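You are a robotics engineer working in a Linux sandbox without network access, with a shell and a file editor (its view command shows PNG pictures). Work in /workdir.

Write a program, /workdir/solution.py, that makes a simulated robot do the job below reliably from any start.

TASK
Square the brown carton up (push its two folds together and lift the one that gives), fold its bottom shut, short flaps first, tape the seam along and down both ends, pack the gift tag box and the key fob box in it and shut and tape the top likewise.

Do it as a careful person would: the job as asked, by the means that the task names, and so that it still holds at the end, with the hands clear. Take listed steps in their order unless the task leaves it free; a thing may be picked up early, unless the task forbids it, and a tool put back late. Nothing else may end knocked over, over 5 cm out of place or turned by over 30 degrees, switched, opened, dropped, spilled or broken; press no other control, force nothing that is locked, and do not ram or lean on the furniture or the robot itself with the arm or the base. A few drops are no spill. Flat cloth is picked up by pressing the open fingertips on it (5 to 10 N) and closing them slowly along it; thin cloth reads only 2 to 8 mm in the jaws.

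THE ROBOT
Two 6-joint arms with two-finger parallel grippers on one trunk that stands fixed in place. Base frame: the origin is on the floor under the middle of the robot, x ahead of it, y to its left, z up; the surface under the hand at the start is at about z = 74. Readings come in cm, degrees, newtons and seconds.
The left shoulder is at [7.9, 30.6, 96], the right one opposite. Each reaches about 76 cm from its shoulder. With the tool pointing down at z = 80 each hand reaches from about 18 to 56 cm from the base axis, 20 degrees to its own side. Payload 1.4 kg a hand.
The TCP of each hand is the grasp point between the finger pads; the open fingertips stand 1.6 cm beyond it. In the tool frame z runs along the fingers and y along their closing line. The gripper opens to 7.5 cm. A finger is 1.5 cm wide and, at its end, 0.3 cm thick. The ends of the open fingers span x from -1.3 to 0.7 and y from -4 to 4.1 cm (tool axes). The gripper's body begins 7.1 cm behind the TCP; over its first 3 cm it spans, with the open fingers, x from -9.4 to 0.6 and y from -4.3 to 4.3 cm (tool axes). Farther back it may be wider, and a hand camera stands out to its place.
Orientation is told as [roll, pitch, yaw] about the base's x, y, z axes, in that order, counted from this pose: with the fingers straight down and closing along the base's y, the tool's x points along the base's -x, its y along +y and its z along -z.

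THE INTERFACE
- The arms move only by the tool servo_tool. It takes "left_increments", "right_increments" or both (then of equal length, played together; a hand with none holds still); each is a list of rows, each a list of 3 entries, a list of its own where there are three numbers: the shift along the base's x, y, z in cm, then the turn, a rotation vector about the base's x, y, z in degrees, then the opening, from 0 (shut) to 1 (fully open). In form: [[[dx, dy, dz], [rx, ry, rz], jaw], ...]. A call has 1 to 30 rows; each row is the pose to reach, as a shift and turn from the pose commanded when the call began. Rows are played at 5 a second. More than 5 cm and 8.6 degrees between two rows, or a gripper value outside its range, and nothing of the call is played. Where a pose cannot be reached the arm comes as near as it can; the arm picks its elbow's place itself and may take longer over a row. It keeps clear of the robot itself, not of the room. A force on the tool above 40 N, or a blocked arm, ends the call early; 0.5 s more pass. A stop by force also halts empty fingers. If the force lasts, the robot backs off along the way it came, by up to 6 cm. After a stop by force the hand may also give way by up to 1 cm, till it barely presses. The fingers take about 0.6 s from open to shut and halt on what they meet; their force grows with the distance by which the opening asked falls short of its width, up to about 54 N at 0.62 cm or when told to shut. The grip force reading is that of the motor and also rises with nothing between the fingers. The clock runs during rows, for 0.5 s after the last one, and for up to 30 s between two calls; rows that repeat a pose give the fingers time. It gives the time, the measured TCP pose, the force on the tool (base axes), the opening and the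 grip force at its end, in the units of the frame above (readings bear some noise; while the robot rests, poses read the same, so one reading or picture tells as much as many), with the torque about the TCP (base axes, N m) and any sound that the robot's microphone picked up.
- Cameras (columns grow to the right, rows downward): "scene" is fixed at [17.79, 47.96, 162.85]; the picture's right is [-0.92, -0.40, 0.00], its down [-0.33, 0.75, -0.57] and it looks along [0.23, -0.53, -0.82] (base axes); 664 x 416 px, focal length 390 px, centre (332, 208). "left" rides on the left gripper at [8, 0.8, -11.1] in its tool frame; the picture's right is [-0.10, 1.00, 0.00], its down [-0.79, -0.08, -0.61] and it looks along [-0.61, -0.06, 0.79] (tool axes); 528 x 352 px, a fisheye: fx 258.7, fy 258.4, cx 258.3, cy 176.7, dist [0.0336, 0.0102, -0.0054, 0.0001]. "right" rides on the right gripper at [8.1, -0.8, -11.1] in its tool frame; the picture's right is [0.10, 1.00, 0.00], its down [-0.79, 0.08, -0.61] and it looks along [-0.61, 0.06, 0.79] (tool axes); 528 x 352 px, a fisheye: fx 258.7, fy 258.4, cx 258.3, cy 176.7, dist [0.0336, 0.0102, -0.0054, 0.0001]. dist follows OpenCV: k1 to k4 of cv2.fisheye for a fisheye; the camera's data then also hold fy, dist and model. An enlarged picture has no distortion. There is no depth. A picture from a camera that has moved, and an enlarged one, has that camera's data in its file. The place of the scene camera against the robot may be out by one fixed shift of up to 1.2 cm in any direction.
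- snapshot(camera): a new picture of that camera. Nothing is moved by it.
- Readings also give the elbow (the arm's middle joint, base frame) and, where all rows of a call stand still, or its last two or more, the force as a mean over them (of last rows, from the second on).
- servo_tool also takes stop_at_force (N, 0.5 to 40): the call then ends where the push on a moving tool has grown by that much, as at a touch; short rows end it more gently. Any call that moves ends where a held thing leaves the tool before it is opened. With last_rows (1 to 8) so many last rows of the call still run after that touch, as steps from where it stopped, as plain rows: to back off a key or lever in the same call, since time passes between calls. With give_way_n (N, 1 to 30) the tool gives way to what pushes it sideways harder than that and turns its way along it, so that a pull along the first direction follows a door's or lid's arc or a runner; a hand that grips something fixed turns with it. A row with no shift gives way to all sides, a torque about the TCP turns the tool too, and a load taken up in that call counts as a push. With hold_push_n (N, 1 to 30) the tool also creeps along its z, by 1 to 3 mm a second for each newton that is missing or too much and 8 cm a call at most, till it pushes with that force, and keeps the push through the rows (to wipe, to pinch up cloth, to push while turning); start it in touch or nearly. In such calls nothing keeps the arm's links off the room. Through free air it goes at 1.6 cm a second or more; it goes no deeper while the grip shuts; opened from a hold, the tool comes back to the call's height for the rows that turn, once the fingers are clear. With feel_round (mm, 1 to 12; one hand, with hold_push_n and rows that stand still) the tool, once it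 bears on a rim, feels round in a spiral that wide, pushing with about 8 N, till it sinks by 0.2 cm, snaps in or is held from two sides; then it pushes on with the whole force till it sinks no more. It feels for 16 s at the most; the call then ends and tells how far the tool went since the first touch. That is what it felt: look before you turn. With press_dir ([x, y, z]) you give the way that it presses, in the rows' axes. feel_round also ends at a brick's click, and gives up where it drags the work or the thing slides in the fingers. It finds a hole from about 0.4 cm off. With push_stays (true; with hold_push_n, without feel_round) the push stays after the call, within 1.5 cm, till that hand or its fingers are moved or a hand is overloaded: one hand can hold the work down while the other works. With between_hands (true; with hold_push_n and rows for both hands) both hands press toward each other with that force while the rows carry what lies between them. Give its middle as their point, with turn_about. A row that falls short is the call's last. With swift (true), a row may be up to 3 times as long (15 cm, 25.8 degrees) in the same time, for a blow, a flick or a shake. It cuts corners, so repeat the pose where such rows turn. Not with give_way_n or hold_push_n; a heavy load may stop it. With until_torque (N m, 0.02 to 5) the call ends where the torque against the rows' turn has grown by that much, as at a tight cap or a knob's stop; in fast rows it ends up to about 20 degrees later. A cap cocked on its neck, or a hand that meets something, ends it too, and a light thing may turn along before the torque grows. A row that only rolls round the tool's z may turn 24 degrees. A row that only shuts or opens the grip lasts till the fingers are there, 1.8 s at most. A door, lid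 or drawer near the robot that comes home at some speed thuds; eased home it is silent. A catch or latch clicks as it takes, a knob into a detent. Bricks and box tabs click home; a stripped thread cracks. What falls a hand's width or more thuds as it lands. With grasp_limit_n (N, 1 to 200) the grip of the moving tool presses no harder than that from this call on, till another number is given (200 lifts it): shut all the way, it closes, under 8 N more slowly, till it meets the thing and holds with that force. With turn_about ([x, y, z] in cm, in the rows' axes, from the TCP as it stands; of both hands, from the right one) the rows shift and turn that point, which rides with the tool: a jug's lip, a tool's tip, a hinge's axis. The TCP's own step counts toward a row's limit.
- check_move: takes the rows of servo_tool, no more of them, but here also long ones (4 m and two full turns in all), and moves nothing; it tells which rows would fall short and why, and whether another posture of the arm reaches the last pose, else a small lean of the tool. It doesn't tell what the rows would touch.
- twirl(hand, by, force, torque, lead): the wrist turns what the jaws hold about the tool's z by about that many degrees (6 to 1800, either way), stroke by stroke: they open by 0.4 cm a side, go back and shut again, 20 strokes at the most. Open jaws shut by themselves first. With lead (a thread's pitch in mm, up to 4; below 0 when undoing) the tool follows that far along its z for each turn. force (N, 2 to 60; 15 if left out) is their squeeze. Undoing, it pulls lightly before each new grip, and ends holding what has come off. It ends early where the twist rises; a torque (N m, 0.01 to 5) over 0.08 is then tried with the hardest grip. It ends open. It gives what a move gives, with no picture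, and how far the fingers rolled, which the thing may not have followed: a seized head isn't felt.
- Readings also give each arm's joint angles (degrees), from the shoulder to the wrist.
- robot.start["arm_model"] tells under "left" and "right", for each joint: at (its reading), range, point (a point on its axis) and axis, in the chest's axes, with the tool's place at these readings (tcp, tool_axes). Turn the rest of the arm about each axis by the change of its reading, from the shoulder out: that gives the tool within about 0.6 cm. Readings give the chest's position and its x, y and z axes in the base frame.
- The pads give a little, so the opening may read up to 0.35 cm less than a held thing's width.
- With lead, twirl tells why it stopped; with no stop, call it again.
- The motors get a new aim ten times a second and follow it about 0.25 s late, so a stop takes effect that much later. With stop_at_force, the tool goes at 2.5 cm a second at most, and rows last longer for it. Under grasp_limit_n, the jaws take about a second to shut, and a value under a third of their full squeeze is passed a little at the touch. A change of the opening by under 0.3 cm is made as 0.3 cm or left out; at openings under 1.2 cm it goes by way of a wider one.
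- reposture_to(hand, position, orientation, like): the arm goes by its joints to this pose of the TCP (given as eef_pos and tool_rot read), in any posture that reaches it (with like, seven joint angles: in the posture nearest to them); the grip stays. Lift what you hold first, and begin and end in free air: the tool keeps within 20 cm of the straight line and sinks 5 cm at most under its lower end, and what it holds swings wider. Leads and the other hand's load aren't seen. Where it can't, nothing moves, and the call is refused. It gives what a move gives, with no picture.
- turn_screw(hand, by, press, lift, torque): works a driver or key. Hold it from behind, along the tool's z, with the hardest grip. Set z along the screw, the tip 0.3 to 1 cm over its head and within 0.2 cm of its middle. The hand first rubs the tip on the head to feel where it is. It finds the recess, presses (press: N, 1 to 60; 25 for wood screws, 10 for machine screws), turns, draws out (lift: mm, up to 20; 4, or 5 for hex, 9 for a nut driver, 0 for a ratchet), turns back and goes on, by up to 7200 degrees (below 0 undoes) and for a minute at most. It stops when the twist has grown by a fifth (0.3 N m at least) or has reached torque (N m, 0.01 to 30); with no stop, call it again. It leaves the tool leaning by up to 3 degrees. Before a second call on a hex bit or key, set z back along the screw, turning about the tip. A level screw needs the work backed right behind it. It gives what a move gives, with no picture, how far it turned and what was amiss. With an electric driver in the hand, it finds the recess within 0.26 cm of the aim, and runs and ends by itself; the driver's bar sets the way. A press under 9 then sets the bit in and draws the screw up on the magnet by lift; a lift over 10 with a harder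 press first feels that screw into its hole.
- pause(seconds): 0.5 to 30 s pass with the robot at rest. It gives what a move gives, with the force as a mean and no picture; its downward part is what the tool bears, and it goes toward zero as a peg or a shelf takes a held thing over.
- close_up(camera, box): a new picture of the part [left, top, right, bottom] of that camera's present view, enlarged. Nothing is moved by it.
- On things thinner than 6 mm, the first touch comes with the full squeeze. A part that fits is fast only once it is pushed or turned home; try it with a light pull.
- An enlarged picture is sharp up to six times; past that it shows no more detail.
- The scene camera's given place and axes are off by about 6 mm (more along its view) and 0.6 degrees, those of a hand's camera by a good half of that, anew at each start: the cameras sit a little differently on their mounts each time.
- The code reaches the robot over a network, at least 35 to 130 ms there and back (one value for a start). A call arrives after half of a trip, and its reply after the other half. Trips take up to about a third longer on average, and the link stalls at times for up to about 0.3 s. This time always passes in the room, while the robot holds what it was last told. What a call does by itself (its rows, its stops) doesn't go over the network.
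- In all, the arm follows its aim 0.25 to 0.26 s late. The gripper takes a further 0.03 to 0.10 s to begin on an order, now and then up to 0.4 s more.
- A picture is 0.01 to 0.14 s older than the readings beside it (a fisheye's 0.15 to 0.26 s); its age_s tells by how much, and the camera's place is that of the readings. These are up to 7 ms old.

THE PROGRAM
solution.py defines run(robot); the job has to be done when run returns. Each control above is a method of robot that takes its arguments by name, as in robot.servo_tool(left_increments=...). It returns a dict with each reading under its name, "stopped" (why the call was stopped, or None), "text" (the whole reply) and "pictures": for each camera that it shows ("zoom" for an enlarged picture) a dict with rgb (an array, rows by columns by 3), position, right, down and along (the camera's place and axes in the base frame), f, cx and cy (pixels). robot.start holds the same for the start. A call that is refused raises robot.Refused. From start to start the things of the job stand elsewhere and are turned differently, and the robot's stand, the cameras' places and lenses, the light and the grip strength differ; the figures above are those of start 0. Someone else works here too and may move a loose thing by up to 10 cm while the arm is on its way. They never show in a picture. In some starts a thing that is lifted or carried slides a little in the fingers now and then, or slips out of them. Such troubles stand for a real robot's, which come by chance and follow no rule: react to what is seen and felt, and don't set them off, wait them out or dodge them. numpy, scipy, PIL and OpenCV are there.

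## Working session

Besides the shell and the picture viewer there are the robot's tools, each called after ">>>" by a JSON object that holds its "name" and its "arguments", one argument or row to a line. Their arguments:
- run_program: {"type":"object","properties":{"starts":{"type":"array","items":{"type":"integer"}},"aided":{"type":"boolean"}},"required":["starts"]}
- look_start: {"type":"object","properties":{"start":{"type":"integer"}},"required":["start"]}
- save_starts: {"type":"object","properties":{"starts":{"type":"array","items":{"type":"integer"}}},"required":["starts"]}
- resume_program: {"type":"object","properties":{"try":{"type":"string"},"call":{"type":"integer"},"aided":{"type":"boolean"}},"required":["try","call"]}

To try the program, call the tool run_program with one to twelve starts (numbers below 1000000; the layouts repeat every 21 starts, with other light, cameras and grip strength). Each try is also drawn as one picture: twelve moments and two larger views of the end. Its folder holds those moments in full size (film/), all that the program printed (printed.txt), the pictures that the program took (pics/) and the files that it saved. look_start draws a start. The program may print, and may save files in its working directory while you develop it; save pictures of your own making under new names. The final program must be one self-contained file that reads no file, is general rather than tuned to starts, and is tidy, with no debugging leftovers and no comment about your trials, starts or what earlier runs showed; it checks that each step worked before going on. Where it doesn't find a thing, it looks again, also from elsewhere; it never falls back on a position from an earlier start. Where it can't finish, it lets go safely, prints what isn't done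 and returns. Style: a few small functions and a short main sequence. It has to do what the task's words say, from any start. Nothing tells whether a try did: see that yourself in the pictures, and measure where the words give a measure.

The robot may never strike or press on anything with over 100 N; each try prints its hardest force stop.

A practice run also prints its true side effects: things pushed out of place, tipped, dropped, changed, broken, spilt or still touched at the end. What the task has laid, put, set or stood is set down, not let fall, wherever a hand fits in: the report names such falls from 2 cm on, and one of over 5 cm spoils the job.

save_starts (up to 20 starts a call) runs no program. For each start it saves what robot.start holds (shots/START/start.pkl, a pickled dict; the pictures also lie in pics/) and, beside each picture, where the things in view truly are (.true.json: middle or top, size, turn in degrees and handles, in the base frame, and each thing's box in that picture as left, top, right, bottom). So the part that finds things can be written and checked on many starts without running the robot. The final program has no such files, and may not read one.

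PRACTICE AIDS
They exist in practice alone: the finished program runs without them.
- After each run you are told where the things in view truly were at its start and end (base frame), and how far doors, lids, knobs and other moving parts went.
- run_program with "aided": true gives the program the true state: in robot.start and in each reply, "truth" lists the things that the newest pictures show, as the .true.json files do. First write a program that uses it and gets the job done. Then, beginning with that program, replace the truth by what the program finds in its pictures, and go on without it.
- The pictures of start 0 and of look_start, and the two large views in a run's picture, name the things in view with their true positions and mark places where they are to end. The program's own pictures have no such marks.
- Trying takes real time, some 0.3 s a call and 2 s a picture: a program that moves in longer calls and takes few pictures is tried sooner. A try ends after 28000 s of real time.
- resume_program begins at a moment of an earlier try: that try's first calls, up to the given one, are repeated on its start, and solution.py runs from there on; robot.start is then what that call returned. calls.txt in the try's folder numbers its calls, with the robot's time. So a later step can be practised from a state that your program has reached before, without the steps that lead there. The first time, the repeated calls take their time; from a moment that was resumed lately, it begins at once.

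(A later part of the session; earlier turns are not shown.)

```bash
cd /workdir; cat prog/c_see.py prog/d_handle.py
```

```text
# ---------------------------------------------------------------- seeing

LENS, PICTURE = np.array([[260, 0, 400], [0, 260, 260], [0, 0, 1.0]]), (800, 360)
CAMERA, SIGHT = vec(8, 0, -11.1), vec(-sin(16), 0, cos(16))  # in the tool frame; the sight line clears the fingers

Colour = namedtuple("Colour", "hue span faint full tint")  # faint and full are saturations; the tint marks edges
COLOURS = {"brown": Colour(32, 11, .2, .27, X - Z), "green": Colour(155, 42, .22, .36, Y - X),
           "red": Colour(-8, 22, .2, .55, X - Y), "blue": Colour(215, 12, .36, .46, Z - X)}
ERROR_SIZES = np.repeat([.7, 2.5, .3, .25, .4], 3)
Edges = namedtuple("Edges", "view weights pixels normals sizes sought")
Fit = namedtuple("Fit", "count share overlap pose form")


def camera_axes(picture):
    return from_rotvec(to_rotvec(np.column_stack([picture[axis] for axis in ("right", "down", "along")])))


def sample(image, pixels, order=1):
    return map_coordinates(image, [pixels[..., 1], pixels[..., 0]], order=order)


def cover(outlines):
    mask = np.zeros(PICTURE[::-1], np.uint8)
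    for pixels in outlines:
        cv2.fillConvexPoly(mask, cv2.convexHull(np.int32(pixels * 8)), 1, shift=3)
    return mask


def colour_cast(rgb, free):
    """The logarithm of the colour that the nearly grey pixels have."""
    plain, cast = np.log(rgb[(free > 0) & (rgb.max(2) < 250) & (rgb.min(2) > 50)][::9]), np.zeros(3)
    for spread in (.5, .25, .15):
        grey = plain[np.ptp(plain - cast, axis=1) < spread]
        cast = grey.mean(0) if len(grey) > 200 else cast
    return cast - cast.mean()


def pale_card(rgb):
    """Daylight makes card look nearly grey, but it stays a little yellower than grey things."""
    red, green, blue = cv2.split(cv2.GaussianBlur(rgb, (0, 0), 1.5))
    yellower = 1 - (.56 * red + .44 * blue) / np.maximum(green, 1)
    return np.where((green > 120) & (red > blue) & (yellower < .06), np.clip(yellower / .012 - 1, -1, 1), -1)


def evidence(rgb, colour):
    """How much each pixel speaks for the colour, from -1 to 1; all but brown things carry pale labels."""
    hue, saturation, _ = cv2.split(cv2.cvtColor(rgb, cv2.COLOR_RGB2HSV))
    depth = np.clip((saturation - colour.faint) / (colour.full - colour.faint), -1, 1)
    own = np.where(np.abs(wrap(hue - colour.hue)) < colour.span, depth, -1)
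    if colour is COLOURS["brown"]:
        return np.maximum(own, pale_card(rgb))
    patches = cv2.findContours(np.uint8(own > .1), cv2.RETR_EXTERNAL, cv2.CHAIN_APPROX_SIMPLE)[0]
    return np.maximum(own, np.where(cover(patches), .3, -1))


class View:
    """A hand camera's picture with the lens's bending taken out and the robot's own parts blanked."""

    def __init__(self, arm, picture):
        self.arm, self.q = arm, arm.read()
        lens = np.array([[picture["f"], 0, picture["cx"] - .5], [0, picture["fy"], picture["cy"] - .5], [0, 0, 1]])
        maps = cv2.fisheye.initUndistortRectifyMap(lens, vec(*picture["dist"]), np.eye(3), LENS, PICTURE, cv2.CV_32F)
        rgb = cv2.remap(cv2.GaussianBlur(np.float32(picture["rgb"]), (0, 0), .6), *maps, cv2.INTER_LINEAR)
        (p, R), (centres, radii) = arm.pose(), arm.other.spheres(arm.other.joints()[None], arm.other.jaw)
        parts = [p + part @ R.T for part in hand_parts(arm.gap() / OPENING)[:2]]
        parts += [centre + Solid.CUBE * (radius + 1.5) for centre, radius in zip(centres[0], radii)]
        blank = cover(self.project(part) for part in parts if self.local(part)[:, 2].min() > 1) | (rgb.max(2) < 4)
        self.free = 1 - cv2.dilate(blank, np.ones((11, 11)))
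        arm.casts.append(colour_cast(rgb, self.free))
        self.rgb = np.float32(rgb / np.exp(np.median(arm.casts, axis=0)))
        self.evidence = {name: evidence(self.rgb, colour) * self.free for name, colour in COLOURS.items()}
        self.tint = {name: self.rgb @ np.float32(colour.tint) for name, colour in COLOURS.items()}

    def local(self, points, errors=None):
        errors = self.arm.errors if errors is None else errors
        (p, R, _, _), (place, axes) = forward(self.arm.base(errors), self.q + errors[:6]), self.arm.mount
        return (points - p - R @ (place + errors[9:12])) @ (R @ from_rotvec(errors[12:]) @ axes)

    def project(self, points, errors=None):
        seen = self.local(points, errors) @ LENS.T
        return seen[..., :2] / np.maximum(seen[..., 2:], 1)


def shown(thing, pose=None, form=None):
    return thing.solids(pose, form)[thing.coloured]


def corners_of(solids):
    return np.vstack([solid.corners() for solid in solids])


def outline(view, solids):
    """Points along the silhouette, as weights of the corners, with their pixels and outward normals."""
    corners = corners_of(solids)
    pixels, picks, local = view.project(corners), np.eye(len(corners)), view.local(corners)
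    hulls, weights, normals, first = [], [], [], 0
    for solid in solids:
        own = first + np.arange(len(solid.corners()))
        first += len(own)
        if solid.half[2] < CARD:  # a card's cut edges are dark: only its nearer face shows its colour
            own = min(own[::2], own[1::2], key=lambda face: length(local[face].mean(0)))
        hulls.append(own[cv2.convexHull(np.float32(pixels[own]), returnPoints=False)[:, 0]])
        for a, b in zip(hulls[-1], np.roll(hulls[-1], -1)):
            count = min(int(length(pixels[b] - pixels[a]) / 5 + .5), 30)
            shares = (np.arange(count)[:, None] + .5) / max(count, 1)
            weights.append(picks[a] * (1 - shares) + picks[b] * shares)
            normals.append(np.tile(unit(pixels[b] - pixels[a])[::-1] * vec(1, -1), (count, 1)))
    weights, normals = np.vstack(weights), np.vstack(normals)
    body, pixels = cover(pixels[hull] for hull in hulls), view.project(weights @ corners)
    outside = np.max([sample(body, pixels + normals * reach, 0) for reach in (3, 7)], axis=0)
    seen = sample(view.free, pixels, 0) * sample(body, pixels - 3 * normals, 0) > outside
    return weights[seen], pixels[seen], normals[seen]


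def match(view, colour, solids, window):
    """Where the picture has the colour's edge, within a window across the silhouette that widens nearby."""
    weights, pixels, normals = outline(view, solids)
    sizes = np.clip(30 / view.local(weights @ corners_of(solids))[:, 2], 1, 2)
    steps = np.arange(-2 * window - 3, 2 * window + 3.1, .5)

    def across(image, shift, order=1):
        return sample(image, pixels[:, None] + normals[:, None] * (steps + shift)[:, None], order)
    tint = view.tint[colour]
    drop = across(tint, -1.5) - across(tint, 1.5)
    likely = drop * (across(tint, 3) < .6 * across(tint, -3)) * (across(view.evidence[colour], -3, 0) > 0)
    likely *= across(view.free, 3, 0) * (np.abs(steps) <= window * sizes[:, None])
    peak = likely.max(1, keepdims=True)
    crest = np.maximum(drop - .6 * peak, 1e-9) * (np.abs(steps - steps[likely.argmax(1), None]) < 3)
    pixels, found = pixels + normals * (crest @ steps / crest.sum(1))[:, None], peak[:, 0] > 4
    return Edges(view, weights[found], pixels[found], normals[found], sizes[found], len(pixels))


def misfit(edges, corners, errors=None):
    return ((edges.view.project(edges.weights @ corners, errors) - edges.pixels) * edges.normals).sum(1) / edges.sizes


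def overlap(views, colour, solids):
    """How many pixels within the silhouette have the colour, less those that haven't."""
    return sum((view.evidence[colour] * cover(view.project(s.corners()) for s in solids)).sum() for view in views)


def rough_poses(thing, form, views, spans):
    """The likeliest poses on a grid about the believed one: those where most of the thing has its colour."""
    solids = shown(thing, NONE, form)
    inner = np.vstack([s.centre + (s.corners() - s.centre) * share for s in solids for share in (.8, .4)])
    inner = inner[np.random.default_rng(0).permutation(len(inner))[:64]]
    grid = [np.arange(-(span // step), span // step + 1) * step for span, step in zip(spans, (1.2, 1.2, 7))]
    offsets = np.array(list(product(*grid)))
    poses = thing.pose + offsets
    points = inner @ rot(Z, -poses[:, 2]) + (poses * vec(1, 1, 0))[:, None]
    score = sum(sample(view.evidence[thing.colour], view.project(points), 0).sum(1) for view in views)
    score = score - length(offsets / spans)
    for _ in range(4):
        best = poses[score.argmax()]
        yield best
        score[length((poses - best) / vec(4, 4, 25)) < 1] = -np.inf


def refine(thing, form, views, start):
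    """Fits the pose, and how the form is bent, to the edges in the pictures."""
    def misfits(x):
        corners = corners_of(shown(thing, x[:3], form.bent(x[3:])))
        return np.concatenate([misfit(e, corners) for e in edges])

    def residuals(x):
        tamed = np.arctan(misfits(x) * 2 / window) * window / 2
        return np.r_[tamed * 3 / np.sqrt(len(tamed) + 15), (x - prior) / sizes]
    x = prior = np.r_[start, 0, 0, 0, 0]
    sizes = vec(1, 1, 3, 1, 1, 1, 1)
    for window in (16, 10, 6, 4):
        edges = [match(view, thing.colour, shown(thing, x[:3], form.bent(x[3:])), window) for view in views]
        x = least_squares(residuals, x, x_scale=sizes, max_nfev=6).x
    count, pose, form = (np.abs(misfits(x)) < 2.5).sum(), x[:3], form.bent(x[3:])
    share = count / max(sum(e.sought for e in edges), 1)
    return Fit(count, share, overlap(views, thing.colour, shown(thing, pose, form)), pose, form)


def worth(fit):
    return fit.overlap * (1 + fit.share)


def best_fit(thing, form, views, spans):
    fits = [refine(thing, form, views, thing.pose)]
    for pose in rough_poses(thing, form, views, spans):
        if not any(near(pose, fit.pose, 2, 8) and fit.share > .5 for fit in fits):
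            fits.append(refine(thing, form, views, pose))
        if max(fits, key=worth).share > .7:
            break
    return max(fits, key=worth)


def recognise(thing, views, forms=(), spans=(11, 11, 35)):
    """Updates the thing's pose, and which of the forms it has, and tells whether the pictures show it."""
    fit = max((best_fit(thing, form, views, spans) for form in forms or [thing.form]), key=worth)
    found = fit.count >= 15 and fit.share >= .45 and fit.overlap > 0
    if found:
        thing.pose, thing.form = fit.pose, fit.form
    return found


def viewpoints(arm, thing):
    """Free postures from which the hand's camera has the thing above the fingers."""
    target, goals = thing.middle(), []
    distances = (38, 46) if target[2] > TABLE + 6 else (27, 35, 45)
    for azimuth, steep, distance, roll in product(range(-120, 121, 15), (10, 25, 40, 55), distances, (-30, 0, 30)):
        R = aim(azimuth, steep - 16, roll)
        goals.append(Goal(target - R @ (SIGHT * distance + CAMERA), R, 1.0))
    options = [(inverse(arm.base(), goal.p, goal.R), goal) for goal in goals]
    options = [(q, goal) for q, goal in options if margin(q) > 8 and q[2] > 55]
    free = arm.clearance(np.array([q for q, _ in options]), 1.0) > 4.5 if options else []
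    return [option for option, ok in zip(options, free) if ok]


def survey(arm, thing):
    """Pictures of the thing: from the nearest place, then from postures that differ as much as they can."""
    taken = []
    while options := viewpoints(arm, thing):
        q, goal = (max(options, key=lambda option: length(option[0] - taken).min()) if taken else
                   min(options, key=lambda option: length(option[0] - arm.joints())))
        taken.append(q)
        arm.travel(goal)
        yield arm.look()


def find(thing, arms, forms=(), spans=(11, 11, 35)):
    """Looks for the thing about its believed place; if it isn't there, looks again, more widely and from elsewhere."""
    surveys, views, found = [survey(arm, thing) for arm in arms], [], False
    for wider in (1, 1.4, 1.8, 1.8):
        pose, views = thing.pose, views[-len(arms):] + [view for pictures in surveys for view in islice(pictures, 1)]
        if views and recognise(thing, views, forms, vec(*spans) * wider):
            found = True
            if near(thing.pose, pose, 5, 30):
                break
    check(found, f"the {thing.name} isn't to be seen")
    return views


def confirm(thing, arms):
    """Looks from where the hands are, just before they touch the thing, as it may have been moved, and tells
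    where it seems to be. This close view is overruled where better ones have since found it in the same place."""
    pose, form, doubted = thing.pose, thing.form, thing.doubted
    found = recognise(thing, [arm.look() for arm in arms])
    seen, thing.pose, thing.form = thing.pose, pose, form
    if found and near(seen, pose, 2.1, 11):
        return seen
    thing.doubted = pose
    check(near(doubted, pose, 1.5, 5), f"the {thing.name} may have been moved")
    return pose


def calibrate(rig, count):
    """Fits the errors of both arms and their cameras, and the flat carton's pose, to many pictures of it."""
    def residuals(x):
        corners, errors = corners_of(shown(carton, x[:3])), dict(zip(rig.arms, x[3:].reshape(2, -1)))
        return np.concatenate([misfit(e, corners, errors[e.view.arm]) * .4 for e in edges] + [x[3:] / sizes[3:]])
    carton, views, sizes = rig.carton, [], np.r_[1, 1, 2, ERROR_SIZES, ERROR_SIZES]
    for arm in rig.arms:
        arm.other.travel(arm.other.home)
        views += [arm.other.look(), *islice(survey(arm, carton), count)]
    poses = [next(rough_poses(carton, FLAT, [view], (11, 11, 21))) for view in views]
    for window in (20, 16, 8, 4, 3):
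        edges = [match(view, carton.colour, shown(carton, pose), window) for view, pose in zip(views, poses)]
        x = least_squares(residuals, np.r_[carton.pose, rig.left.errors, rig.right.errors], loss="soft_l1",
                          f_scale=window / 10, x_scale=sizes, max_nfev=8).x
        carton.pose, (rig.left.errors, rig.right.errors) = x[:3], x[3:].reshape(2, -1)
        poses = [carton.pose] * len(views)
    return (np.abs(residuals(x)[:-30]) < .6).sum() / max(sum(e.sought for e in edges), 1)


# ---------------------------------------------------------------- handling things

def tries(what, done, count=4):
    """Counts attempts until the thing is done."""
    for attempt in range(count):
        if done():
            return
        yield attempt
    check(done(), f"it didn't work to {what}")


@contextmanager
def careful(rig):
    """Whatever goes wrong within, the hands end free, so that they can look and try again."""
    try:
        yield
    except Failed as trouble:
        print("Trouble:", trouble)
        let_go(rig)


def let_go(rig):
    """Takes the force off, lays back what is still held and draws the hands away."""
    for arm in rig.arms[::-1]:
        for _ in range(3):
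            if arm.held and abs(arm.gap() - arm.held.width) > .8:
                frame = held_frame(arm)
                arm.held.pose, arm.held = vec(*frame.origin[:2], bearing(frame.axes[:, 0])), None
            with suppress(Failed):
                (lay_back if arm.held else back_off)(arm)
                break


def back_off(arm, distance=5):
    p, R = arm.pose()
    jaw = max(arm.jaw, min(1, (arm.gap() + 1.5) / OPENING))
    ways = [[Goal(p, R, jaw), Goal(p + way * distance, R, jaw)] for way in (-R @ Z, unit(Z - R @ Z), Z, NONE)]
    arm.move(*max(ways, key=lambda goals: min(arm.slack(goals), 1) + min(arm.room(goals, jaw)[1], 1)), step=1.5)


def grasping(grasp, frame, jaw=None):
    return Goal(frame(*grasp[0]), frame.axes @ grasp[1], jaw)


def holding(thing, grasp, frame, *loads):
    return grasping(grasp, frame)._replace(loads=[(frame(*thing.balance), -Z * thing.weight), *loads])


def held_frame(arm):
    (p, R), (place, axes), frame = arm.pose(), arm.grasp, Frame(NONE)
    frame.axes = R @ axes.T
    frame.origin = p - frame.axes @ place
    return frame


def take(arm, thing, grasp, skew=0):
    """Grips the thing; fingers that come down askew turn it by that much."""
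    arm.travel(grasping(grasp, Frame(thing.pose + Z * skew, 8), 1.0))
    thing.pose = confirm(thing, [arm]) + Z * skew
    arm.move(*(grasping(grasp, Frame(thing.pose, lift), thing.jaw) for lift in (7, 0)))
    arm.grip(0, thing.squeeze)
    check(abs(arm.gap() - thing.width) < .6, f"the {thing.name} isn't in the fingers")
    arm.held, arm.grasp = thing, grasp


def put_down(arm, pose):
    thing, grasp = arm.held, arm.grasp
    arm.move(*(holding(thing, grasp, Frame(pose, lift)) for lift in (.5, 0)), grasping(grasp, Frame(pose)), step=.6)
    arm.held, thing.pose = None, vec(*pose)
    arm.grip((thing.width + 1.5) / OPENING)
    arm.move(grasping(grasp, Frame(pose, 8)), step=2)


def lay_back(arm):
    arm.travel(holding(arm.held, arm.grasp, Frame(arm.held.pose, 10)))
    put_down(arm, arm.held.pose)


def carry(arm, end):
    """Carries the held thing just over the table, round other things, or else over them."""
    start = arm.held.pose
    vias = sorted(product(range(38, 62, 4), range(-58, 33, 5), (start[2], end[2])),
                  key=lambda via: length(via[:2] - start[:2]) + length(via[:2] - end[:2]))
    for lift, *corners in [(1.8, start, end), *((1.8, start, via, end) for via in vias[:50]), (10, start, end)]:
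        goals = [holding(arm.held, arm.grasp, Frame(pose, lift))
                 for leg in zip(corners, corners[1:]) for pose in between(*leg)]
        room = arm.room(goals, arm.held.width / OPENING)
        if room.min() > min(room[0], room[-1], 1.2) - .3 and arm.slack(goals) > 0:
            return arm.move(*goals, step=1.5)
    raise Failed(f"there is no way for the {arm.held.name}")


def room_for(rig, thing, place):
    points = np.vstack([solid.surface() for solid in thing.solids(place)])
    return min(solid.distance(points).min() for other in rig.things if other is not thing for solid in other.solids())


def plan_shift(rig, thing, arms, places):
    """The first free place that an arm can take the thing to, with that arm, its best grasp and skew."""
    def ease(option):
        arm, grasp, skew, end = option
        goals = [grasping(grasp, Frame(pose, lift)) for pose in (thing.pose + Z * skew, end) for lift in (0, 4, 8)]
        slack = arm.slack(goals) / 15
        return slack if slack < .1 else min(slack, arm.room(goals, thing.jaw, thing).min() / .7, 1 - abs(skew) / 30)
    for place in places:
        ends = [vec(*place) + Z * turn for turn in range(-720, 721, thing.period)
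                if abs(place[2] + turn - thing.pose[2]) <= 180]
        if room_for(rig, thing, place) > .8:
            best = max(product(arms, thing.grasps, thing.skews, ends), key=ease)
            if ease(best) > .2:
                return best
    return None


def relocate(rig, thing, arms, places, stopovers=(), tolerance=2.0):
    """Moves a box or the gun to one of the places, if need be by way of a stopover."""
    for _ in tries(f"move the {thing.name}", lambda: any(near(thing.pose, p, tolerance, 10) for p in places), 5):
        rig.travel({arm: arm.home for arm in rig.arms})
        plan = plan_shift(rig, thing, arms, [*places, *stopovers])
        check(plan, f"no hand can move the {thing.name}")
        arm, grasp, skew, end = plan
        with careful(rig):
            take(arm, thing, grasp, skew)
            carry(arm, end)
            put_down(arm, end)
            if recognise(thing, [arm.look()]):
                continue
        find(thing, [arm], spans=(16, 16, 100))
```

```bash
cd /workdir; sed -n 1,260p prog/e_carton.py
```

```text
# ---------------------------------------------------------------- squaring the carton and turning it over

SQUARING, MIDDLE, CREASING = vec(39, -7.5, -90), vec(42.5, -1, 90), vec(51.5, -19.5, 97.5)
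TAPING, STAGING, GUN_REST = vec(45.2, -2.2, 163), vec(43, 21, 0), vec(47, -46, -102)
TUBES = [Form("lying", 72), Form("lying", 40)]


def slide(rig, goal, spots):
    """Presses on the flat carton, with each arm at its spot along it, and drags it to the goal."""
    def press(arm, pose, lift=0, push=NONE):
        heading = bearing(Frame(start)(spots[arm], 0, 0) - arm.shoulder) + pose[2] - start[2]
        return fingertip(Frame(pose, 1.2 + lift)(spots[arm], 0, 0), aim(heading, 16), .7, push)

    def drag(arm):
        pull = unit(press(arm, goal).p - press(arm, start).p) * 2.2
        return [press(arm, start), press(arm, start, 0, -6 * Z),
                *(press(arm, pose, 0, pull - 6 * Z) for pose in between(start, goal)),
                press(arm, goal, 0, -6 * Z), press(arm, goal), press(arm, goal, 4)]
    start = rig.carton.pose
    rig.travel({arm: press(arm, start, 7) for arm in spots})
    confirm(rig.carton, spots)
    rig.move({arm: drag(arm) for arm in spots})
    rig.carton.pose = goal


def lay_out(rig, distance, angle):
    """Lays the flat carton in the middle, as nearly as that."""
    carton = rig.carton
    for _ in tries("lay the carton in the middle", lambda: near(carton.pose, SQUARING, distance, angle), 5):
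        with careful(rig):
            if length(carton.pose[:2] - SQUARING[:2]) > 5:
                rig.left.travel(rig.left.home)
                slide(rig, vec(*SQUARING[:2], carton.pose[2]), {rig.right: 0})
            else:
                slide(rig, SQUARING, {rig.left: -13, rig.right: 13})
        find(carton, rig.arms)


def leaning(arm, C, tip, lean=35, push=NONE):
    """Shut fingers that lean outward, with their flat side toward a fold."""
    return fingertip(tip, rot(C.V, -arm.side * lean) @ aim(C.azimuth + 90, 0), 0, push)


def meet_folds(rig, C, height):
    """Sets the left tip on the table at the left fold, and the right one that much higher at the right fold."""
    def beside(arm, gap, z, push=0):
        return leaning(arm, C, C(-arm.side * (HALF_LENGTH + HALF_WIDTH + gap), 0, level[arm] + z), push=-Z * push)
    level = dict.fromkeys(rig.arms, 0.0)
    rig.travel({arm: beside(arm, 1.7, 9) for arm in rig.arms})
    confirm(rig.carton, rig.arms)
    rig.both(beside, (1.7, 1.5), step=2)
    rig.both(beside, (1.7, 0), (1.7, 0, 5), step=.5)
    wanted = {rig.left: rig.left.tip()[2] + .1, rig.right: rig.right.tip()[2] + height}
    level = {arm: z - TABLE for arm, z in wanted.items()}
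    rig.both(beside, (1.7, .4), (1.7, 0), step=.5)
    for gap in np.linspace(1.5, -.6, 12):
        rig.both(beside, (gap, 0))
        level = {arm: level[arm] + .7 * (z - arm.tip()[2]) for arm, z in wanted.items()}


def push_folds(rig, height):
    """Pushes the folds together, lifts the right one and leads it past the upright, as the card springs back."""
    def arc(arm, angle, force, left_lean=35, right_lean=35, radius=15):
        tip = hinge + (C.U * cos(angle) + Z * sin(angle)) * radius
        push = unit(tip - foot) * force
        return leaning(arm, C, foot, left_lean, push - 2 * Z) if arm.side > 0 else leaning(arm, C, tip, right_lean, -push)
    C = Frame(rig.carton.pose)
    meet_folds(rig, C, height)
    foot, hinge, pace = rig.left.tip(), rig.right.tip() - C.U * 15, {"step": .7, "turn": 4}
    rig.both(arc, (0, 6), (5, 15), **pace)
    rig.both(arc, (5, 22), **pace)
    rig.both(arc, (8, 18), (12, 8, 35, 31), (18, 6, 35, 27), (30, 5, 35, 20), **pace)
    if abs(length(rig.right.tip() - rig.left.tip() + foot - hinge) - 15) > .6:
        rig.both(arc, (15, 4), (0, 2), **pace)
        raise Failed("the fold doesn't give")
    rig.both(arc, (45, 4, 35, 15), (60, 3, 35, 10), (75, 3, 40, 10), (90, 3, 45, 10),
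             *((angle, 0, 58, angle / 3 - 20, 14.3) for angle in (90, 100, 110, 120, 130, 138)), **pace)
    rig.call("pause", seconds=12)
    rig.both(arc, *((angle, 0, 58, max(10, angle / 3 - 20), 14.3) for angle in range(130, 50, -10)), step=1.2)
    rig.move({rig.left: [leaning(rig.left, C, foot - C.U * 3 + Z * z, 58) for z in (1, 6)],
              rig.right: [arc(rig.right, angle, 0, 58, 10, 16.5) for angle in (55, 50)]}, step=1.5)
    rig.carton.pose, rig.carton.form = vec(*C(-5.7, 0, 0)[:2], C.azimuth), TUBES[0]


def square_up(rig):
    carton = rig.carton
    for attempt in tries("square the carton up", lambda: carton.form.shear > 45):
        check(carton.form == FLAT, "the carton is only half open")
        lay_out(rig, 1.5, 3.5)
        with careful(rig):
            push_folds(rig, (.75, .8, .68, .78)[attempt])
        find(carton, rig.arms, [*TUBES, FLAT])


Quarter = namedtuple("Quarter", "across beyond half below ahead way jaw stagger start end")
# The line between the hands: its angle to the carton and how far beyond the middle it lies, so that gravity helps;
# half the carton's width along it; how far below and ahead of it the edge is that must clear the table; the way
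# round; the opening; how much higher the left hand is, which shears an open tube till all fingertips bear on it;
# and where the line is before and after.
QUARTERS = {
    "lying": Quarter(0, 0, HALF_LENGTH, HALF_WIDTH + CARD, HALF_HEIGHT + FLAP, 1, .85, 1.4, vec(40, -2.5, 90), MIDDLE),
    "standing": Quarter(90, 3.8, HALF_WIDTH, 12, HALF_LENGTH + 4.15, -1, .2, 0, vec(49, -2, 90), vec(44, -2, 90)),
    "on end": Quarter(90, 3.8, HALF_WIDTH, HALF_LENGTH + CARD, HALF_HEIGHT + 4.1, -1, .2, 0, vec(47.2, -2, 90),
                      vec(44.5, -2, 90))}


def shifted(pose, u, v):
    return vec(*Frame(pose)(u, v, 0)[:2], pose[2])


def squeeze_line(carton, quarter):
    return shifted((*carton.pose[:2], wrap(carton.pose[2] + quarter.across, 90, 180)), 0, -quarter.beyond)


def clamping(arm, quarter, F, turned, pitch, tilt, gap, force):
    """The two fingertips of a hand on a wall of the carton, when it has turned that far, or a gap off it."""
    tip = F(arm.side * (quarter.half + CARD + gap), 0, 0) + rot(F.U, turned) @ Z * quarter.stagger * (arm.side > 0)
    R = rot(F.U, pitch) @ aim(F.azimuth + 90 + 90 * arm.side, tilt)
    return Goal(tip - R @ vec(-.6, 0, 1.6), R, quarter.jaw, [(tip, F.U * arm.side * force)])


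def centre(rig, quarter):
    """Takes the carton between both hands, as level as they can be, and slides it straight in front of the robot."""
    def way(arm, tilt, pitch):
        stages = [(start, 4, 0), (start, 1, 0), *((pose, 0, 6.5) for pose in between(start, end)), (end, 0, 0), (end, 4, 0)]
        return [clamping(arm, quarter, Frame(pose, quarter.below + .5), 0, pitch, tilt, *stage) for pose, *stage in stages]

    def best_way(arm):
        options = (way(arm, *hold) for hold in product((77, 68, 55, 40), pitches))
        return max(options, key=lambda goals: min(2, arm.slack(goals), 2 * arm.room(goals, quarter.jaw, carton).min()))
    carton, start, end = rig.carton, squeeze_line(rig.carton, quarter), quarter.start
    pitches = (-45, -30) if quarter.stagger else (10, -13, -35)
    ways = {arm: best_way(arm) for arm in rig.arms}
    rig.travel({arm: way[0] for arm, way in ways.items()})
    confirm(carton, rig.arms)
    rig.move(ways, step=.8)
    carton.pose = vec(*shifted(end, 0, quarter.beyond)[:2], carton.pose[2] + end[2] - start[2])


def tumbling(arm, quarter):
    """The way of one hand as the two squeeze the carton and give it a quarter turn about the line between them."""
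    def clamp(twist, share, lift, gap, force):
        height = quarter.below * cos(90 * share) + quarter.ahead * sin(90 * share) + lift
        F, pitch = Frame(start + (end - start) * share, height), twist + quarter.way * (share - .5) * (86 - 5 * gap)
        return clamping(arm, quarter, F, quarter.way * 90 * share, pitch, 76.5 - 3 * gap, gap, force)
    start, end = squeeze_line(arm.rig.carton, quarter), quarter.end
    stages = [(0, 0, 4, 0), (0, 0, 1.5, 0), (0, 0, 0, 7.5), *((share, 1.3, 0, 6) for share in np.linspace(0, 1, 7)),
              (1, -.1, 0, 6), (1, 0, 0, 0), (1, 0, 1, 0), (1, 0, 4, 0)]
    return max(([clamp(twist, *stage) for stage in stages] for twist in range(-39, 4, 3)), key=arm.slack)


def tumble(rig, ways):
    rig.travel({arm: way[0] for arm, way in ways.items()})
    confirm(rig.carton, rig.arms)
    for first, last, step in ((1, 3, .7), (3, 10, .8), (10, 13, .5), (13, 14, 1.5)):
        rig.move({arm: way[first:last] for arm, way in ways.items()}, step=step, turn=4)


def turn_to(rig, form, azimuth):
    """Gives the carton the quarter turn that leads to a form."""
    carton, before = rig.carton, rig.carton.form
    quarter = QUARTERS[before.stance]
    for _ in tries("turn the carton", lambda: carton.form.stance == form.stance, 6):
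        with careful(rig):
            ways = {arm: tumbling(arm, quarter) for arm in rig.arms}
            within_reach = all(arm.slack(way) > 1 for arm, way in ways.items())
            if within_reach and near(squeeze_line(carton, quarter), quarter.start, 3, 8):
                tumble(rig, ways)
                carton.pose, carton.form = vec(*quarter.end[:2], azimuth), form
            else:
                centre(rig, quarter)
        find(carton, rig.arms, [before, form])


# ---------------------------------------------------------------- folding the flaps

Pinch = namedtuple("Pinch", "side tilt deep")
FAR_END, NEAR_END = Pinch(-1, 74, 2.2), Pinch(1, 77, 1.9)


def seam(carton, pose=None):
    """The frame of the seam: U runs along it, at the height of the long flaps' hinges."""
    return Frame(carton.pose if pose is None else pose, carton.form.solids[0].centre[2] + HALF_HEIGHT)


def fold_of(carton, pinch):
    return carton.form.near if pinch.side > 0 else carton.form.far


def pinching(C, pinch, fold, out=0.0, lift=0.0, jaw=None):
    """The left hand on a long flap, reaching in from its end, or that far out beyond its edge."""
    Q = rot(C.U, pinch.side * fold)
    R = Q @ aim(C.azimuth + 180, pinch.tilt)
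    on_flap = vec(HALF_LENGTH - .3 - pinch.deep, pinch.side * CARD / 2, 5 + out)
    return Goal(C(0, pinch.side * HALF_WIDTH, lift) + Q @ C.axes @ on_flap - R @ Z * 1.6, R, jaw)


def take_flap(rig, pinch, loose=True):
    """Pinches a long flap; the carton is loose unless the right hand rests in it."""
    left, carton, fold = rig.left, rig.carton, fold_of(rig.carton, pinch)
    left.travel(pinching(seam(carton), pinch, fold, out=5, jaw=.5))
    if loose:
        confirm(carton, rig.arms)
    left.move(*(pinching(seam(carton), pinch, fold, out) for out in (4.5, 0)))
    left.grip(0)
    check(.12 < left.gap() < .6, "the flap isn't in the fingers")


def leave_flap(rig, pinch):
    rig.left.grip(.45)
    rig.left.move(pinching(seam(rig.carton), pinch, fold_of(rig.carton, pinch), out=4.5), step=1.5)


def dragging(carton, pinch, goal):
    poses, fold = between(carton.pose, goal), fold_of(carton, pinch)
    return [pinching(seam(carton, pose), pinch, fold, lift=.4) for pose in poses] + [pinching(seam(carton, goal), pinch, fold)]


def drag_by_flap(rig, pinch, goal):
    rig.left.move(*dragging(rig.carton, pinch, goal), step=1.2, turn=5)
    rig.carton.pose = goal.copy()


def place_carton(rig, goal, distance=1.5, angle=4):
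    """Slides the open carton to a pose by one of its long flaps."""
    def ease(pinch):
        goals = dragging(carton, pinch, goal)
        return min(rig.left.slack(goals) / 8, rig.left.room(goals, 0, carton).min() / 2, 1)
    carton = rig.carton
    for _ in tries("put the carton in its place", lambda: near(carton.pose, goal, distance, angle)):
        with careful(rig):
            rig.right.travel(rig.right.home)
            middles = [Pinch(side, tilt, 8) for tilt in (45, 55) for side in (-1, 1)]
            pinch = max([*(middles if carton.form.far < 12 else ()), NEAR_END, FAR_END], key=ease)
            take_flap(rig, pinch)
            drag_by_flap(rig, pinch, goal)
            leave_flap(rig, pinch)
        find(carton, rig.arms)


def on_short_flap(arm, C, fold, radius, tilt, load=1.0, v=0.0):
    """A fingertip on the short flap of the arm's side, pushing as hard as the crease resists."""
    force = load * ((.14 * fold + 2.7) / radius + (fold > 85)) * (fold > 0)
    out, face = Z * cos(fold) - C.U * arm.side * sin(fold), Z * sin(fold) + C.U * arm.side * cos(fold)
    tip = C(arm.side * HALF_LENGTH, v, -CARD) + out * radius + face * CARD
    return fingertip(tip, aim(C.azimuth - 90 - arm.side * (93 - tilt / 4), tilt), 0, -face * force)


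def shows_gap(view, carton):
    """Whether the dark gap between the short flaps is in sight; a flap that stands up would hide it."""
    C = seam(carton)
    lines = np.array([np.linspace(C(u, -4, -CARD), C(u, 4, -CARD), 9) for u in (1.2, 7)])
    gap, flap = np.median(sample(view.rgb.min(2), view.project(lines)), axis=1)
    return gap < .6 * flap


def fold_short_flaps(rig, packed):
    """Bends the short flaps far in, so that they stay flat; over the boxes the right one is only held down."""
```

```bash
cd /workdir; sed -n 261,490p prog/e_carton.py; cat prog/f_main.py
```

```text
    def stages(arm, *steps):
        return [on_short_flap(arm, C, *step, v=2.5 * packed) for step in steps]
    carton, C, held = rig.carton, seam(rig.carton), (95, 5, 32)
    rig.travel({arm: stages(arm, (-35, 9, 55))[0] for arm in rig.arms})
    confirm(carton, rig.arms)
    flat = [(-20, 6.5, 55), (0, 6, 55), (20, 6, 55), (40, 6, 50), (60, 5.5, 45), (90, 5.5, 36)]
    beyond = [(110, 5.5, 30), (135, 5.5, 22), (150, 6, 15), (167, 6.3, 12)]
    back = [(150, 6, 15, .8), (135, 5.5, 22, .6), (110, 5.5, 30, .3), (95, 5, 36, .3)]
    rig.move({rig.left: stages(rig.left, *flat, *beyond),
              rig.right: stages(rig.right, *flat, *([held] * 4 if packed else beyond))})
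    rig.call("pause", seconds=1)
    rig.move({rig.left: stages(rig.left, *back), rig.right: stages(rig.right, *([held] * 4 if packed else back))})
    rig.left.move(*stages(rig.left, (85, 5.5, 36, 0), (40, 7, 38, 0), (-10, 11, 45, 0)), step=1.5)
    check(any(shows_gap(view, carton) for view in islice(survey(rig.left, carton), 2)), "a short flap has sprung up")
    carton.form = carton.form._replace(short=98)


def crease(rig, pinch, folds):
    """Rolls the pinched flap about its hinge."""
    rig.left.move(*(pinching(seam(rig.carton), pinch, fold) for fold in folds))
    rig.carton.form = rig.carton.form._replace(**{"near" if pinch.side > 0 else "far": folds[-1]})


def set_crease(rig, pinch):
    """Bends the pinched flap flat, so that it stays leaning in, and tells whether it went all the way."""
    crease(rig, pinch, (45, 60, 72, 85))
    flat = length(rig.left.pose()[0] - pinching(seam(rig.carton), pinch, 85).p) < 2.5
    rig.call("pause", seconds=5)
    crease(rig, pinch, (70, 55, 43))
    return flat


def fold_far_flap(rig, packed):
    """Folds the short flaps in and creases the far flap, which then keeps them down."""
    carton, creased = rig.carton, False
    for _ in tries("fold the short flaps and the far one", lambda: creased and carton.form.far > 25):
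        place_carton(rig, MIDDLE, 2, 4)
        with careful(rig):
            caught = carton.form.far > 25
            if not caught:
                fold_short_flaps(rig, packed)
            take_flap(rig, FAR_END, loose=caught)
            crease(rig, FAR_END, (15, 32))
            back_off(rig.right, 9)
            rig.right.travel(rig.right.home)
            drag_by_flap(rig, FAR_END, CREASING)
            creased = set_crease(rig, FAR_END)
            leave_flap(rig, FAR_END)
        find(carton, rig.arms, [carton.form._replace(far=fold) for fold in (40, 5)])


def fold_near_flap(rig):
    """Creases the near flap, holding it so near its end that the fingers pass the far one."""
    carton, creased = rig.carton, False
    for attempt in tries("crease the near flap", lambda: creased and carton.form.near > 25):
        pinch = NEAR_END._replace(deep=NEAR_END.deep + (0, -.5, .5, -.8)[attempt])
        with careful(rig):
            rig.right.travel(rig.right.home)
            take_flap(rig, pinch)
            drag_by_flap(rig, pinch, CREASING)
            crease(rig, pinch, (15, 30))
            creased = set_crease(rig, pinch)
            if creased:
                drag_by_flap(rig, pinch, TAPING)
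            leave_flap(rig, pinch)
        find(carton, rig.arms, [carton.form._replace(near=fold) for fold in (40, 5)])


# ---------------------------------------------------------------- taping and packing

WALL, TOP = HALF_LENGTH + 1.45, 1.5  # where the roller's axis is as it runs on an end wall and on the top


def rolling(gun, grasp, C, u, z, slope, push=NONE):
    """The right hand with the gun's roller at a place of the seam, and its handle at a slope toward U."""
    frame = Frame(NONE)
    frame.axes = np.column_stack([-C.U * cos(slope) - Z * sin(slope), Z * cos(slope) - C.U * sin(slope), C.V])
    frame.origin = C(u, 0, z) - frame.axes @ ROLLER
    return holding(gun, grasp, frame, (C(u, 0, z), -push))


def taping_grasp(rig):
    """The grasp on the gun's handle that leaves the arm most play at both ends of the carton."""
    def play(grasp):
        ends = (-WALL - 2.5, -4.6, 87), (-WALL, TOP, 87), (WALL, -5.8, 44, -C.U * 6), (WALL + 2.5, -5.5, 44)
        return rig.right.slack([rolling(rig.gun, grasp, C, *end) for end in ends])
    C = seam(rig.carton)
    return max(((vec(3, 0, 2.4), aim(0, tilt, 180)) for tilt in range(0, 19, 3)), key=play)


def astride(C, u, z, gap, push=NONE):
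    """The left hand with one fingertip on each long flap."""
    return fingertip(C(u, 0, z), aim(C.azimuth + 180, np.interp(z, (1, 9), (24, 36))), gap / OPENING, push)


def backing(C, z, press=0):
    """A left fingertip on the far part of the top, beside the seam."""
    return fingertip(C(-2.5, -4.8, z), aim(-60, 32), 0, -Z * press)


def shut_flaps(rig):
    """Presses both long flaps down with the left hand, which stays on them."""
    carton, C = rig.carton, seam(rig.carton)
    rig.right.travel(rig.right.home)
    rig.left.travel(astride(C, 3.5, 10, 7.5))
    confirm(carton, rig.arms)
    stages = (5, 7.5, 0), (3, 7.5, 5), (2, 6.5, 10), (1, 5, 15), (.4, 3, 20)
    rig.left.move(*(astride(seam(carton), 3, z, gap, -Z * force) for z, gap, force in stages), step=.7)
    check(abs(C.of(rig.left.tip())[2]) < 1.2, "the long flaps don't go down")
    find(carton, [rig.right], [carton.form._replace(far=90, near=90)], spans=(4, 4, 14))


def fetch_gun(rig):
    """Brings the gun to the carton's far end, and tells how well it still looks as it did when it was gripped."""
    right, gun, grasp = rig.right, rig.gun, taping_grasp(rig)
    take(right, gun, grasp)
    before = right.look().evidence[gun.colour] > 0
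    right.move(holding(gun, grasp, Frame(gun.pose, 5)))
    right.travel(rolling(gun, grasp, seam(rig.carton), -WALL - 2.5, -4.4, 87))
    after = (right.look().evidence[gun.colour] > 0) & (cv2.dilate(np.uint8(before), np.ones((31, 31))) > 0)
    return (before & after).sum() / max((before | after).sum(), 1)


def roll(rig, *stages, step=.5):
    """Leads the gun's roller through stages and tells how often tape was heard coming off the roll."""
    rig.heard.clear()
    rig.right.move(*(rolling(rig.gun, rig.right.grasp, seam(rig.carton), *stage) for stage in stages), step=step)
    return rig.heard.count("rip")


def roller_height(rig):
    return seam(rig.carton).of(held_frame(rig.right)(*ROLLER))[2]


def run_tape(rig):
    """Rolls the tape up the far end, along the seam and down the near end, while the left hand holds the carton."""
    C, left = seam(rig.carton), rig.left
    inward, down, outward = C.U * 6, -Z * 6.5, -C.U * 7
    farther = roll(rig, (-WALL - .4, -4.4, 87), (-WALL, -4.4, 87, inward)) + roll(rig, (-WALL, 0, 87, inward))
    check(farther, "the tape doesn't take")
    top = roll(rig, (-WALL, .5, 87, inward / 3), (-WALL, 1.5, 87), (-11.4, 2, 87), (-10.4, 1.7, 87), (-10.3, TOP, 87, down))
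    check(roller_height(rig) > .5, "the roller hasn't come over the far edge")
    top += roll(rig, (-7.5, TOP, 87, down))
    left.move(astride(C, 3.5, -.2, 3, -Z * 8), astride(C, 3.5, -.2, 3), astride(C, 4.5, 1.5, 3), astride(C, 14, 4, 3))
    left.travel(fingertip(C(12, -22, 10), aim(-60, 35)))
    top += roll(rig, (-3, TOP, 76, down), (4, TOP, 50, down), (10.2, TOP, 44, down))
    left.travel(backing(C, 3))
    left.move(*(backing(C, .3, press) for press in (0, 20)), step=.8)
    roll(rig, (10.3, TOP, 44), (11.8, 1.7, 44), (WALL + .6, .8, 44), (WALL + .8, -.4, 44), (WALL + .5, -1.9, 44))
    nearer = roll(rig, (WALL, -1.9, 44, outward)) + roll(rig, (WALL, -4.6, 44, outward))
    lag = np.clip(roller_height(rig) + 4.6, 0, 1.6)
    nearer += roll(rig, (WALL, -4.6 - lag, 44, outward))
    roll(rig, (WALL, -4.8, 44), (WALL + 2.5, -5, 44), step=.8)
    left.move(*(backing(C, z) for z in (.3, 3)))
    left.travel(left.home)
    roll(rig, (WALL + 5, -4, 60), (WALL + 8, -1, 75), (WALL + 8, 4, 75), step=1.2)
    return farther >= 2 and top >= 9 and nearer >= 2


def shows_tape(view, carton):
    """Whether the seam is more strongly coloured than the card on both sides of it."""
    C, saturation = seam(carton), cv2.cvtColor(view.rgb, cv2.COLOR_RGB2HSV)[..., 1]
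    lines = np.array([np.linspace(C(-9, v, CARD), C(9, v, CARD), 10) for v in (0, -5, 5)])
    middle, *sides = np.median(sample(saturation, view.project(lines)), axis=1)
    return middle > 1.35 * max(sides)


def tape_shut(rig):
    """Shuts the long flaps and tapes them."""
    carton, heard, seen = rig.carton, False, False
    shut, ajar = carton.form._replace(far=90, near=90), carton.form
    for attempt in tries("tape the seam", lambda: heard and seen, 7):
        if min(carton.form.far, carton.form.near) < 75:
            place_carton(rig, TAPING, 2, 6)
        with careful(rig):
            shut_flaps(rig)
            check(fetch_gun(rig) > .85 - .05 * attempt, "the tape gun has slid in the fingers")
            heard = run_tape(rig)
            lay_back(rig.right)
        find(rig.gun, [rig.right], spans=(11, 11, 100))
        relocate(rig, rig.gun, [rig.right], [GUN_REST], tolerance=4)
        seen = any(shows_tape(view, carton) for view in find(carton, rig.arms, [shut, ajar]))
        if seen:
            carton.form = shut


def lower_in(rig, box, grasp, v, way):
    """Lifts the held box over the flaps and sets it in the carton; the way has (u, height, lean, pitch)."""
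    def at(u, height, lean, pitch):
        frame = Frame((*C(u, v, 0)[:2], C.azimuth - 90), height)
        frame.axes = rot(C.V, lean) @ rot(C.U, -pitch) @ frame.axes
        return frame
    left, C = rig.left, Frame(rig.carton.pose)
    frames = [Frame(box.pose, 3), at(20, 12, 0, 6), at(19, 22, 0, 14), at(*way[0])]
    left.move(*(holding(box, grasp, frame) for frame in frames), step=2)
    left.move(*(holding(box, grasp, at(*stage)) for stage in way[1:]), grasping(grasp, at(*way[-1])), step=.8)
    check(abs(left.gap() - box.width) < .6, f"the {box.name} has slipped")
    check(length(left.pose()[0] - grasping(grasp, at(*way[-1])).p) < 1.6, f"the {box.name} doesn't go in")
    left.held = None
    rig.things.remove(box)
    left.grip((box.width + .8) / OPENING)
    left.move(*(grasping(grasp, at(*stage)) for stage in way[-2::-1]), step=1.5)


def stage(rig, box):
    """Sets the box beside the carton's end. If no hand fits round the box, the carton is drawn away first."""
    find(box, [rig.left])
    try:
        relocate(rig, box, [rig.left], [STAGING], tolerance=3)
    except Failed:
        place_carton(rig, CREASING, 4, 15)
        find(box, [rig.left])
        relocate(rig, box, [rig.left], [STAGING], tolerance=3)
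    place_carton(rig, MIDDLE, 2, 5)
    box.pose[2] = wrap(box.pose[2], 0, 180)


def pack(rig, box, off_centre, tilt, v, way):
    grasp = Z * (box.height + .1) - X * off_centre, aim(0, tilt)
    for _ in tries(f"pack the {box.name}", lambda: box not in rig.things):
        stage(rig, box)
        with careful(rig):
            take(rig.left, box, grasp)
            lower_in(rig, box, grasp, v, way)
        find(rig.carton, rig.arms)


# ---------------------------------------------------------------- the job

def find_things(rig):
    """Finds everything roughly from above, calibrates on the flat carton, then finds the rest exactly."""
    things, views = rig.things, [arm.look() for arm in rig.arms]
    rig.things = [Thing("working place", None, Shape([block((30, -75, 0), (70, 35, 8))]), NONE)]
    for arm in rig.arms:
        arm.travel(arm.home)
        views.append(arm.look())
    for thing, spans in ((rig.carton, (12, 24, 42)), (rig.tags, (20, 25, 90)), (rig.fobs, (20, 25, 90))):
        thing.pose = next(rough_poses(thing, thing.form, views, spans))
    check(any(calibrate(rig, 3) > .6 for _ in range(3)), "the carton isn't to be seen")
    find(rig.gun, [rig.right], spans=(16, 18, 42))
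    rig.gun.home = rig.gun.pose
    for box in (rig.tags, rig.fobs):
        find(box, [rig.left], spans=(11, 11, 90))
    rig.things = things


def set_boxes_aside(rig):
    """Puts each box in its waiting place; one that is in the other's way goes to a stopover first."""
    def is_aside(box):
        return near(box.pose, places[box], 2, 10)
    stopovers = [(x, y, azimuth) for x in (50, 44, 56) for y in (12, 6, 18) for azimuth in (0, 30, -30)]
    places = {rig.fobs: vec(60.5, 21.5, -12), rig.tags: vec(61, 12.5, -12)}
    for _ in tries("set the boxes aside", lambda: all(map(is_aside, places))):
        rig.travel({arm: arm.home for arm in rig.arms})
        box, other = sorted(places, key=lambda box: (is_aside(box), -room_for(rig, box, places[box])))
        if room_for(rig, box, places[box]) > .8 and plan_shift(rig, box, rig.arms, [places[box], *stopovers]):
            relocate(rig, box, rig.arms, [places[box]], stopovers)
        else:
            relocate(rig, other, rig.arms, [STAGING], stopovers)


def make_room(rig):
    """Sets the boxes and the gun aside and lays the carton in the middle, where both arms calibrate on it."""
    set_boxes_aside(rig)
    lay_out(rig, 5, 90)
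    check(any(calibrate(rig, 6) > .7 for _ in range(2)), "the arms can't be calibrated")
    find(rig.gun, [rig.right])
    relocate(rig, rig.gun, [rig.right], [GUN_REST])


def shut_bottom(rig):
    turn_to(rig, Form("standing", 87.4), 90)
    fold_far_flap(rig, packed=False)
    fold_near_flap(rig)


def pack_boxes(rig):
    turn_to(rig, rig.carton.form._replace(stance="on end"), 180)
    turn_to(rig, Form("standing", 92.6, below=90), 180)
    pack(rig, rig.tags, 3.2, 4, 0, [(-1.5, 22, 15, 10), (-3.5, 13, 10, 3), (-5.5, 7, 12, 0), (-7, 1.3, 12, 0)])
    pack(rig, rig.fobs, 2.8, 0, .6, [(1.5, 22, 15, 10), (.8, 13, 10, 4), (.2, 7, 8, 2), (-.2, .9, 7, 0)])


def shut_top(rig):
    fold_far_flap(rig, packed=True)
    fold_near_flap(rig)


def tidy_up(rig):
    relocate(rig, rig.gun, [rig.right], [rig.gun.home])
    for arm in rig.arms:
        arm.travel(arm.home)


STEPS = [("finding the things", find_things), ("making room", make_room), ("squaring the carton up", square_up),
         ("folding the bottom shut", shut_bottom), ("taping the bottom", tape_shut), ("packing the boxes", pack_boxes),
         ("folding the top shut", shut_top), ("taping the top", tape_shut)]


def run(robot):
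    rig, left_to_do = Rig(robot), list(STEPS)
    with careful(rig):
        while left_to_do:
            left_to_do[0][1](rig)
            left_to_do.pop(0)
    with careful(rig):
        tidy_up(rig)
    print("Not done: " + ", ".join(name for name, _ in left_to_do) if left_to_do else "Done.")
```

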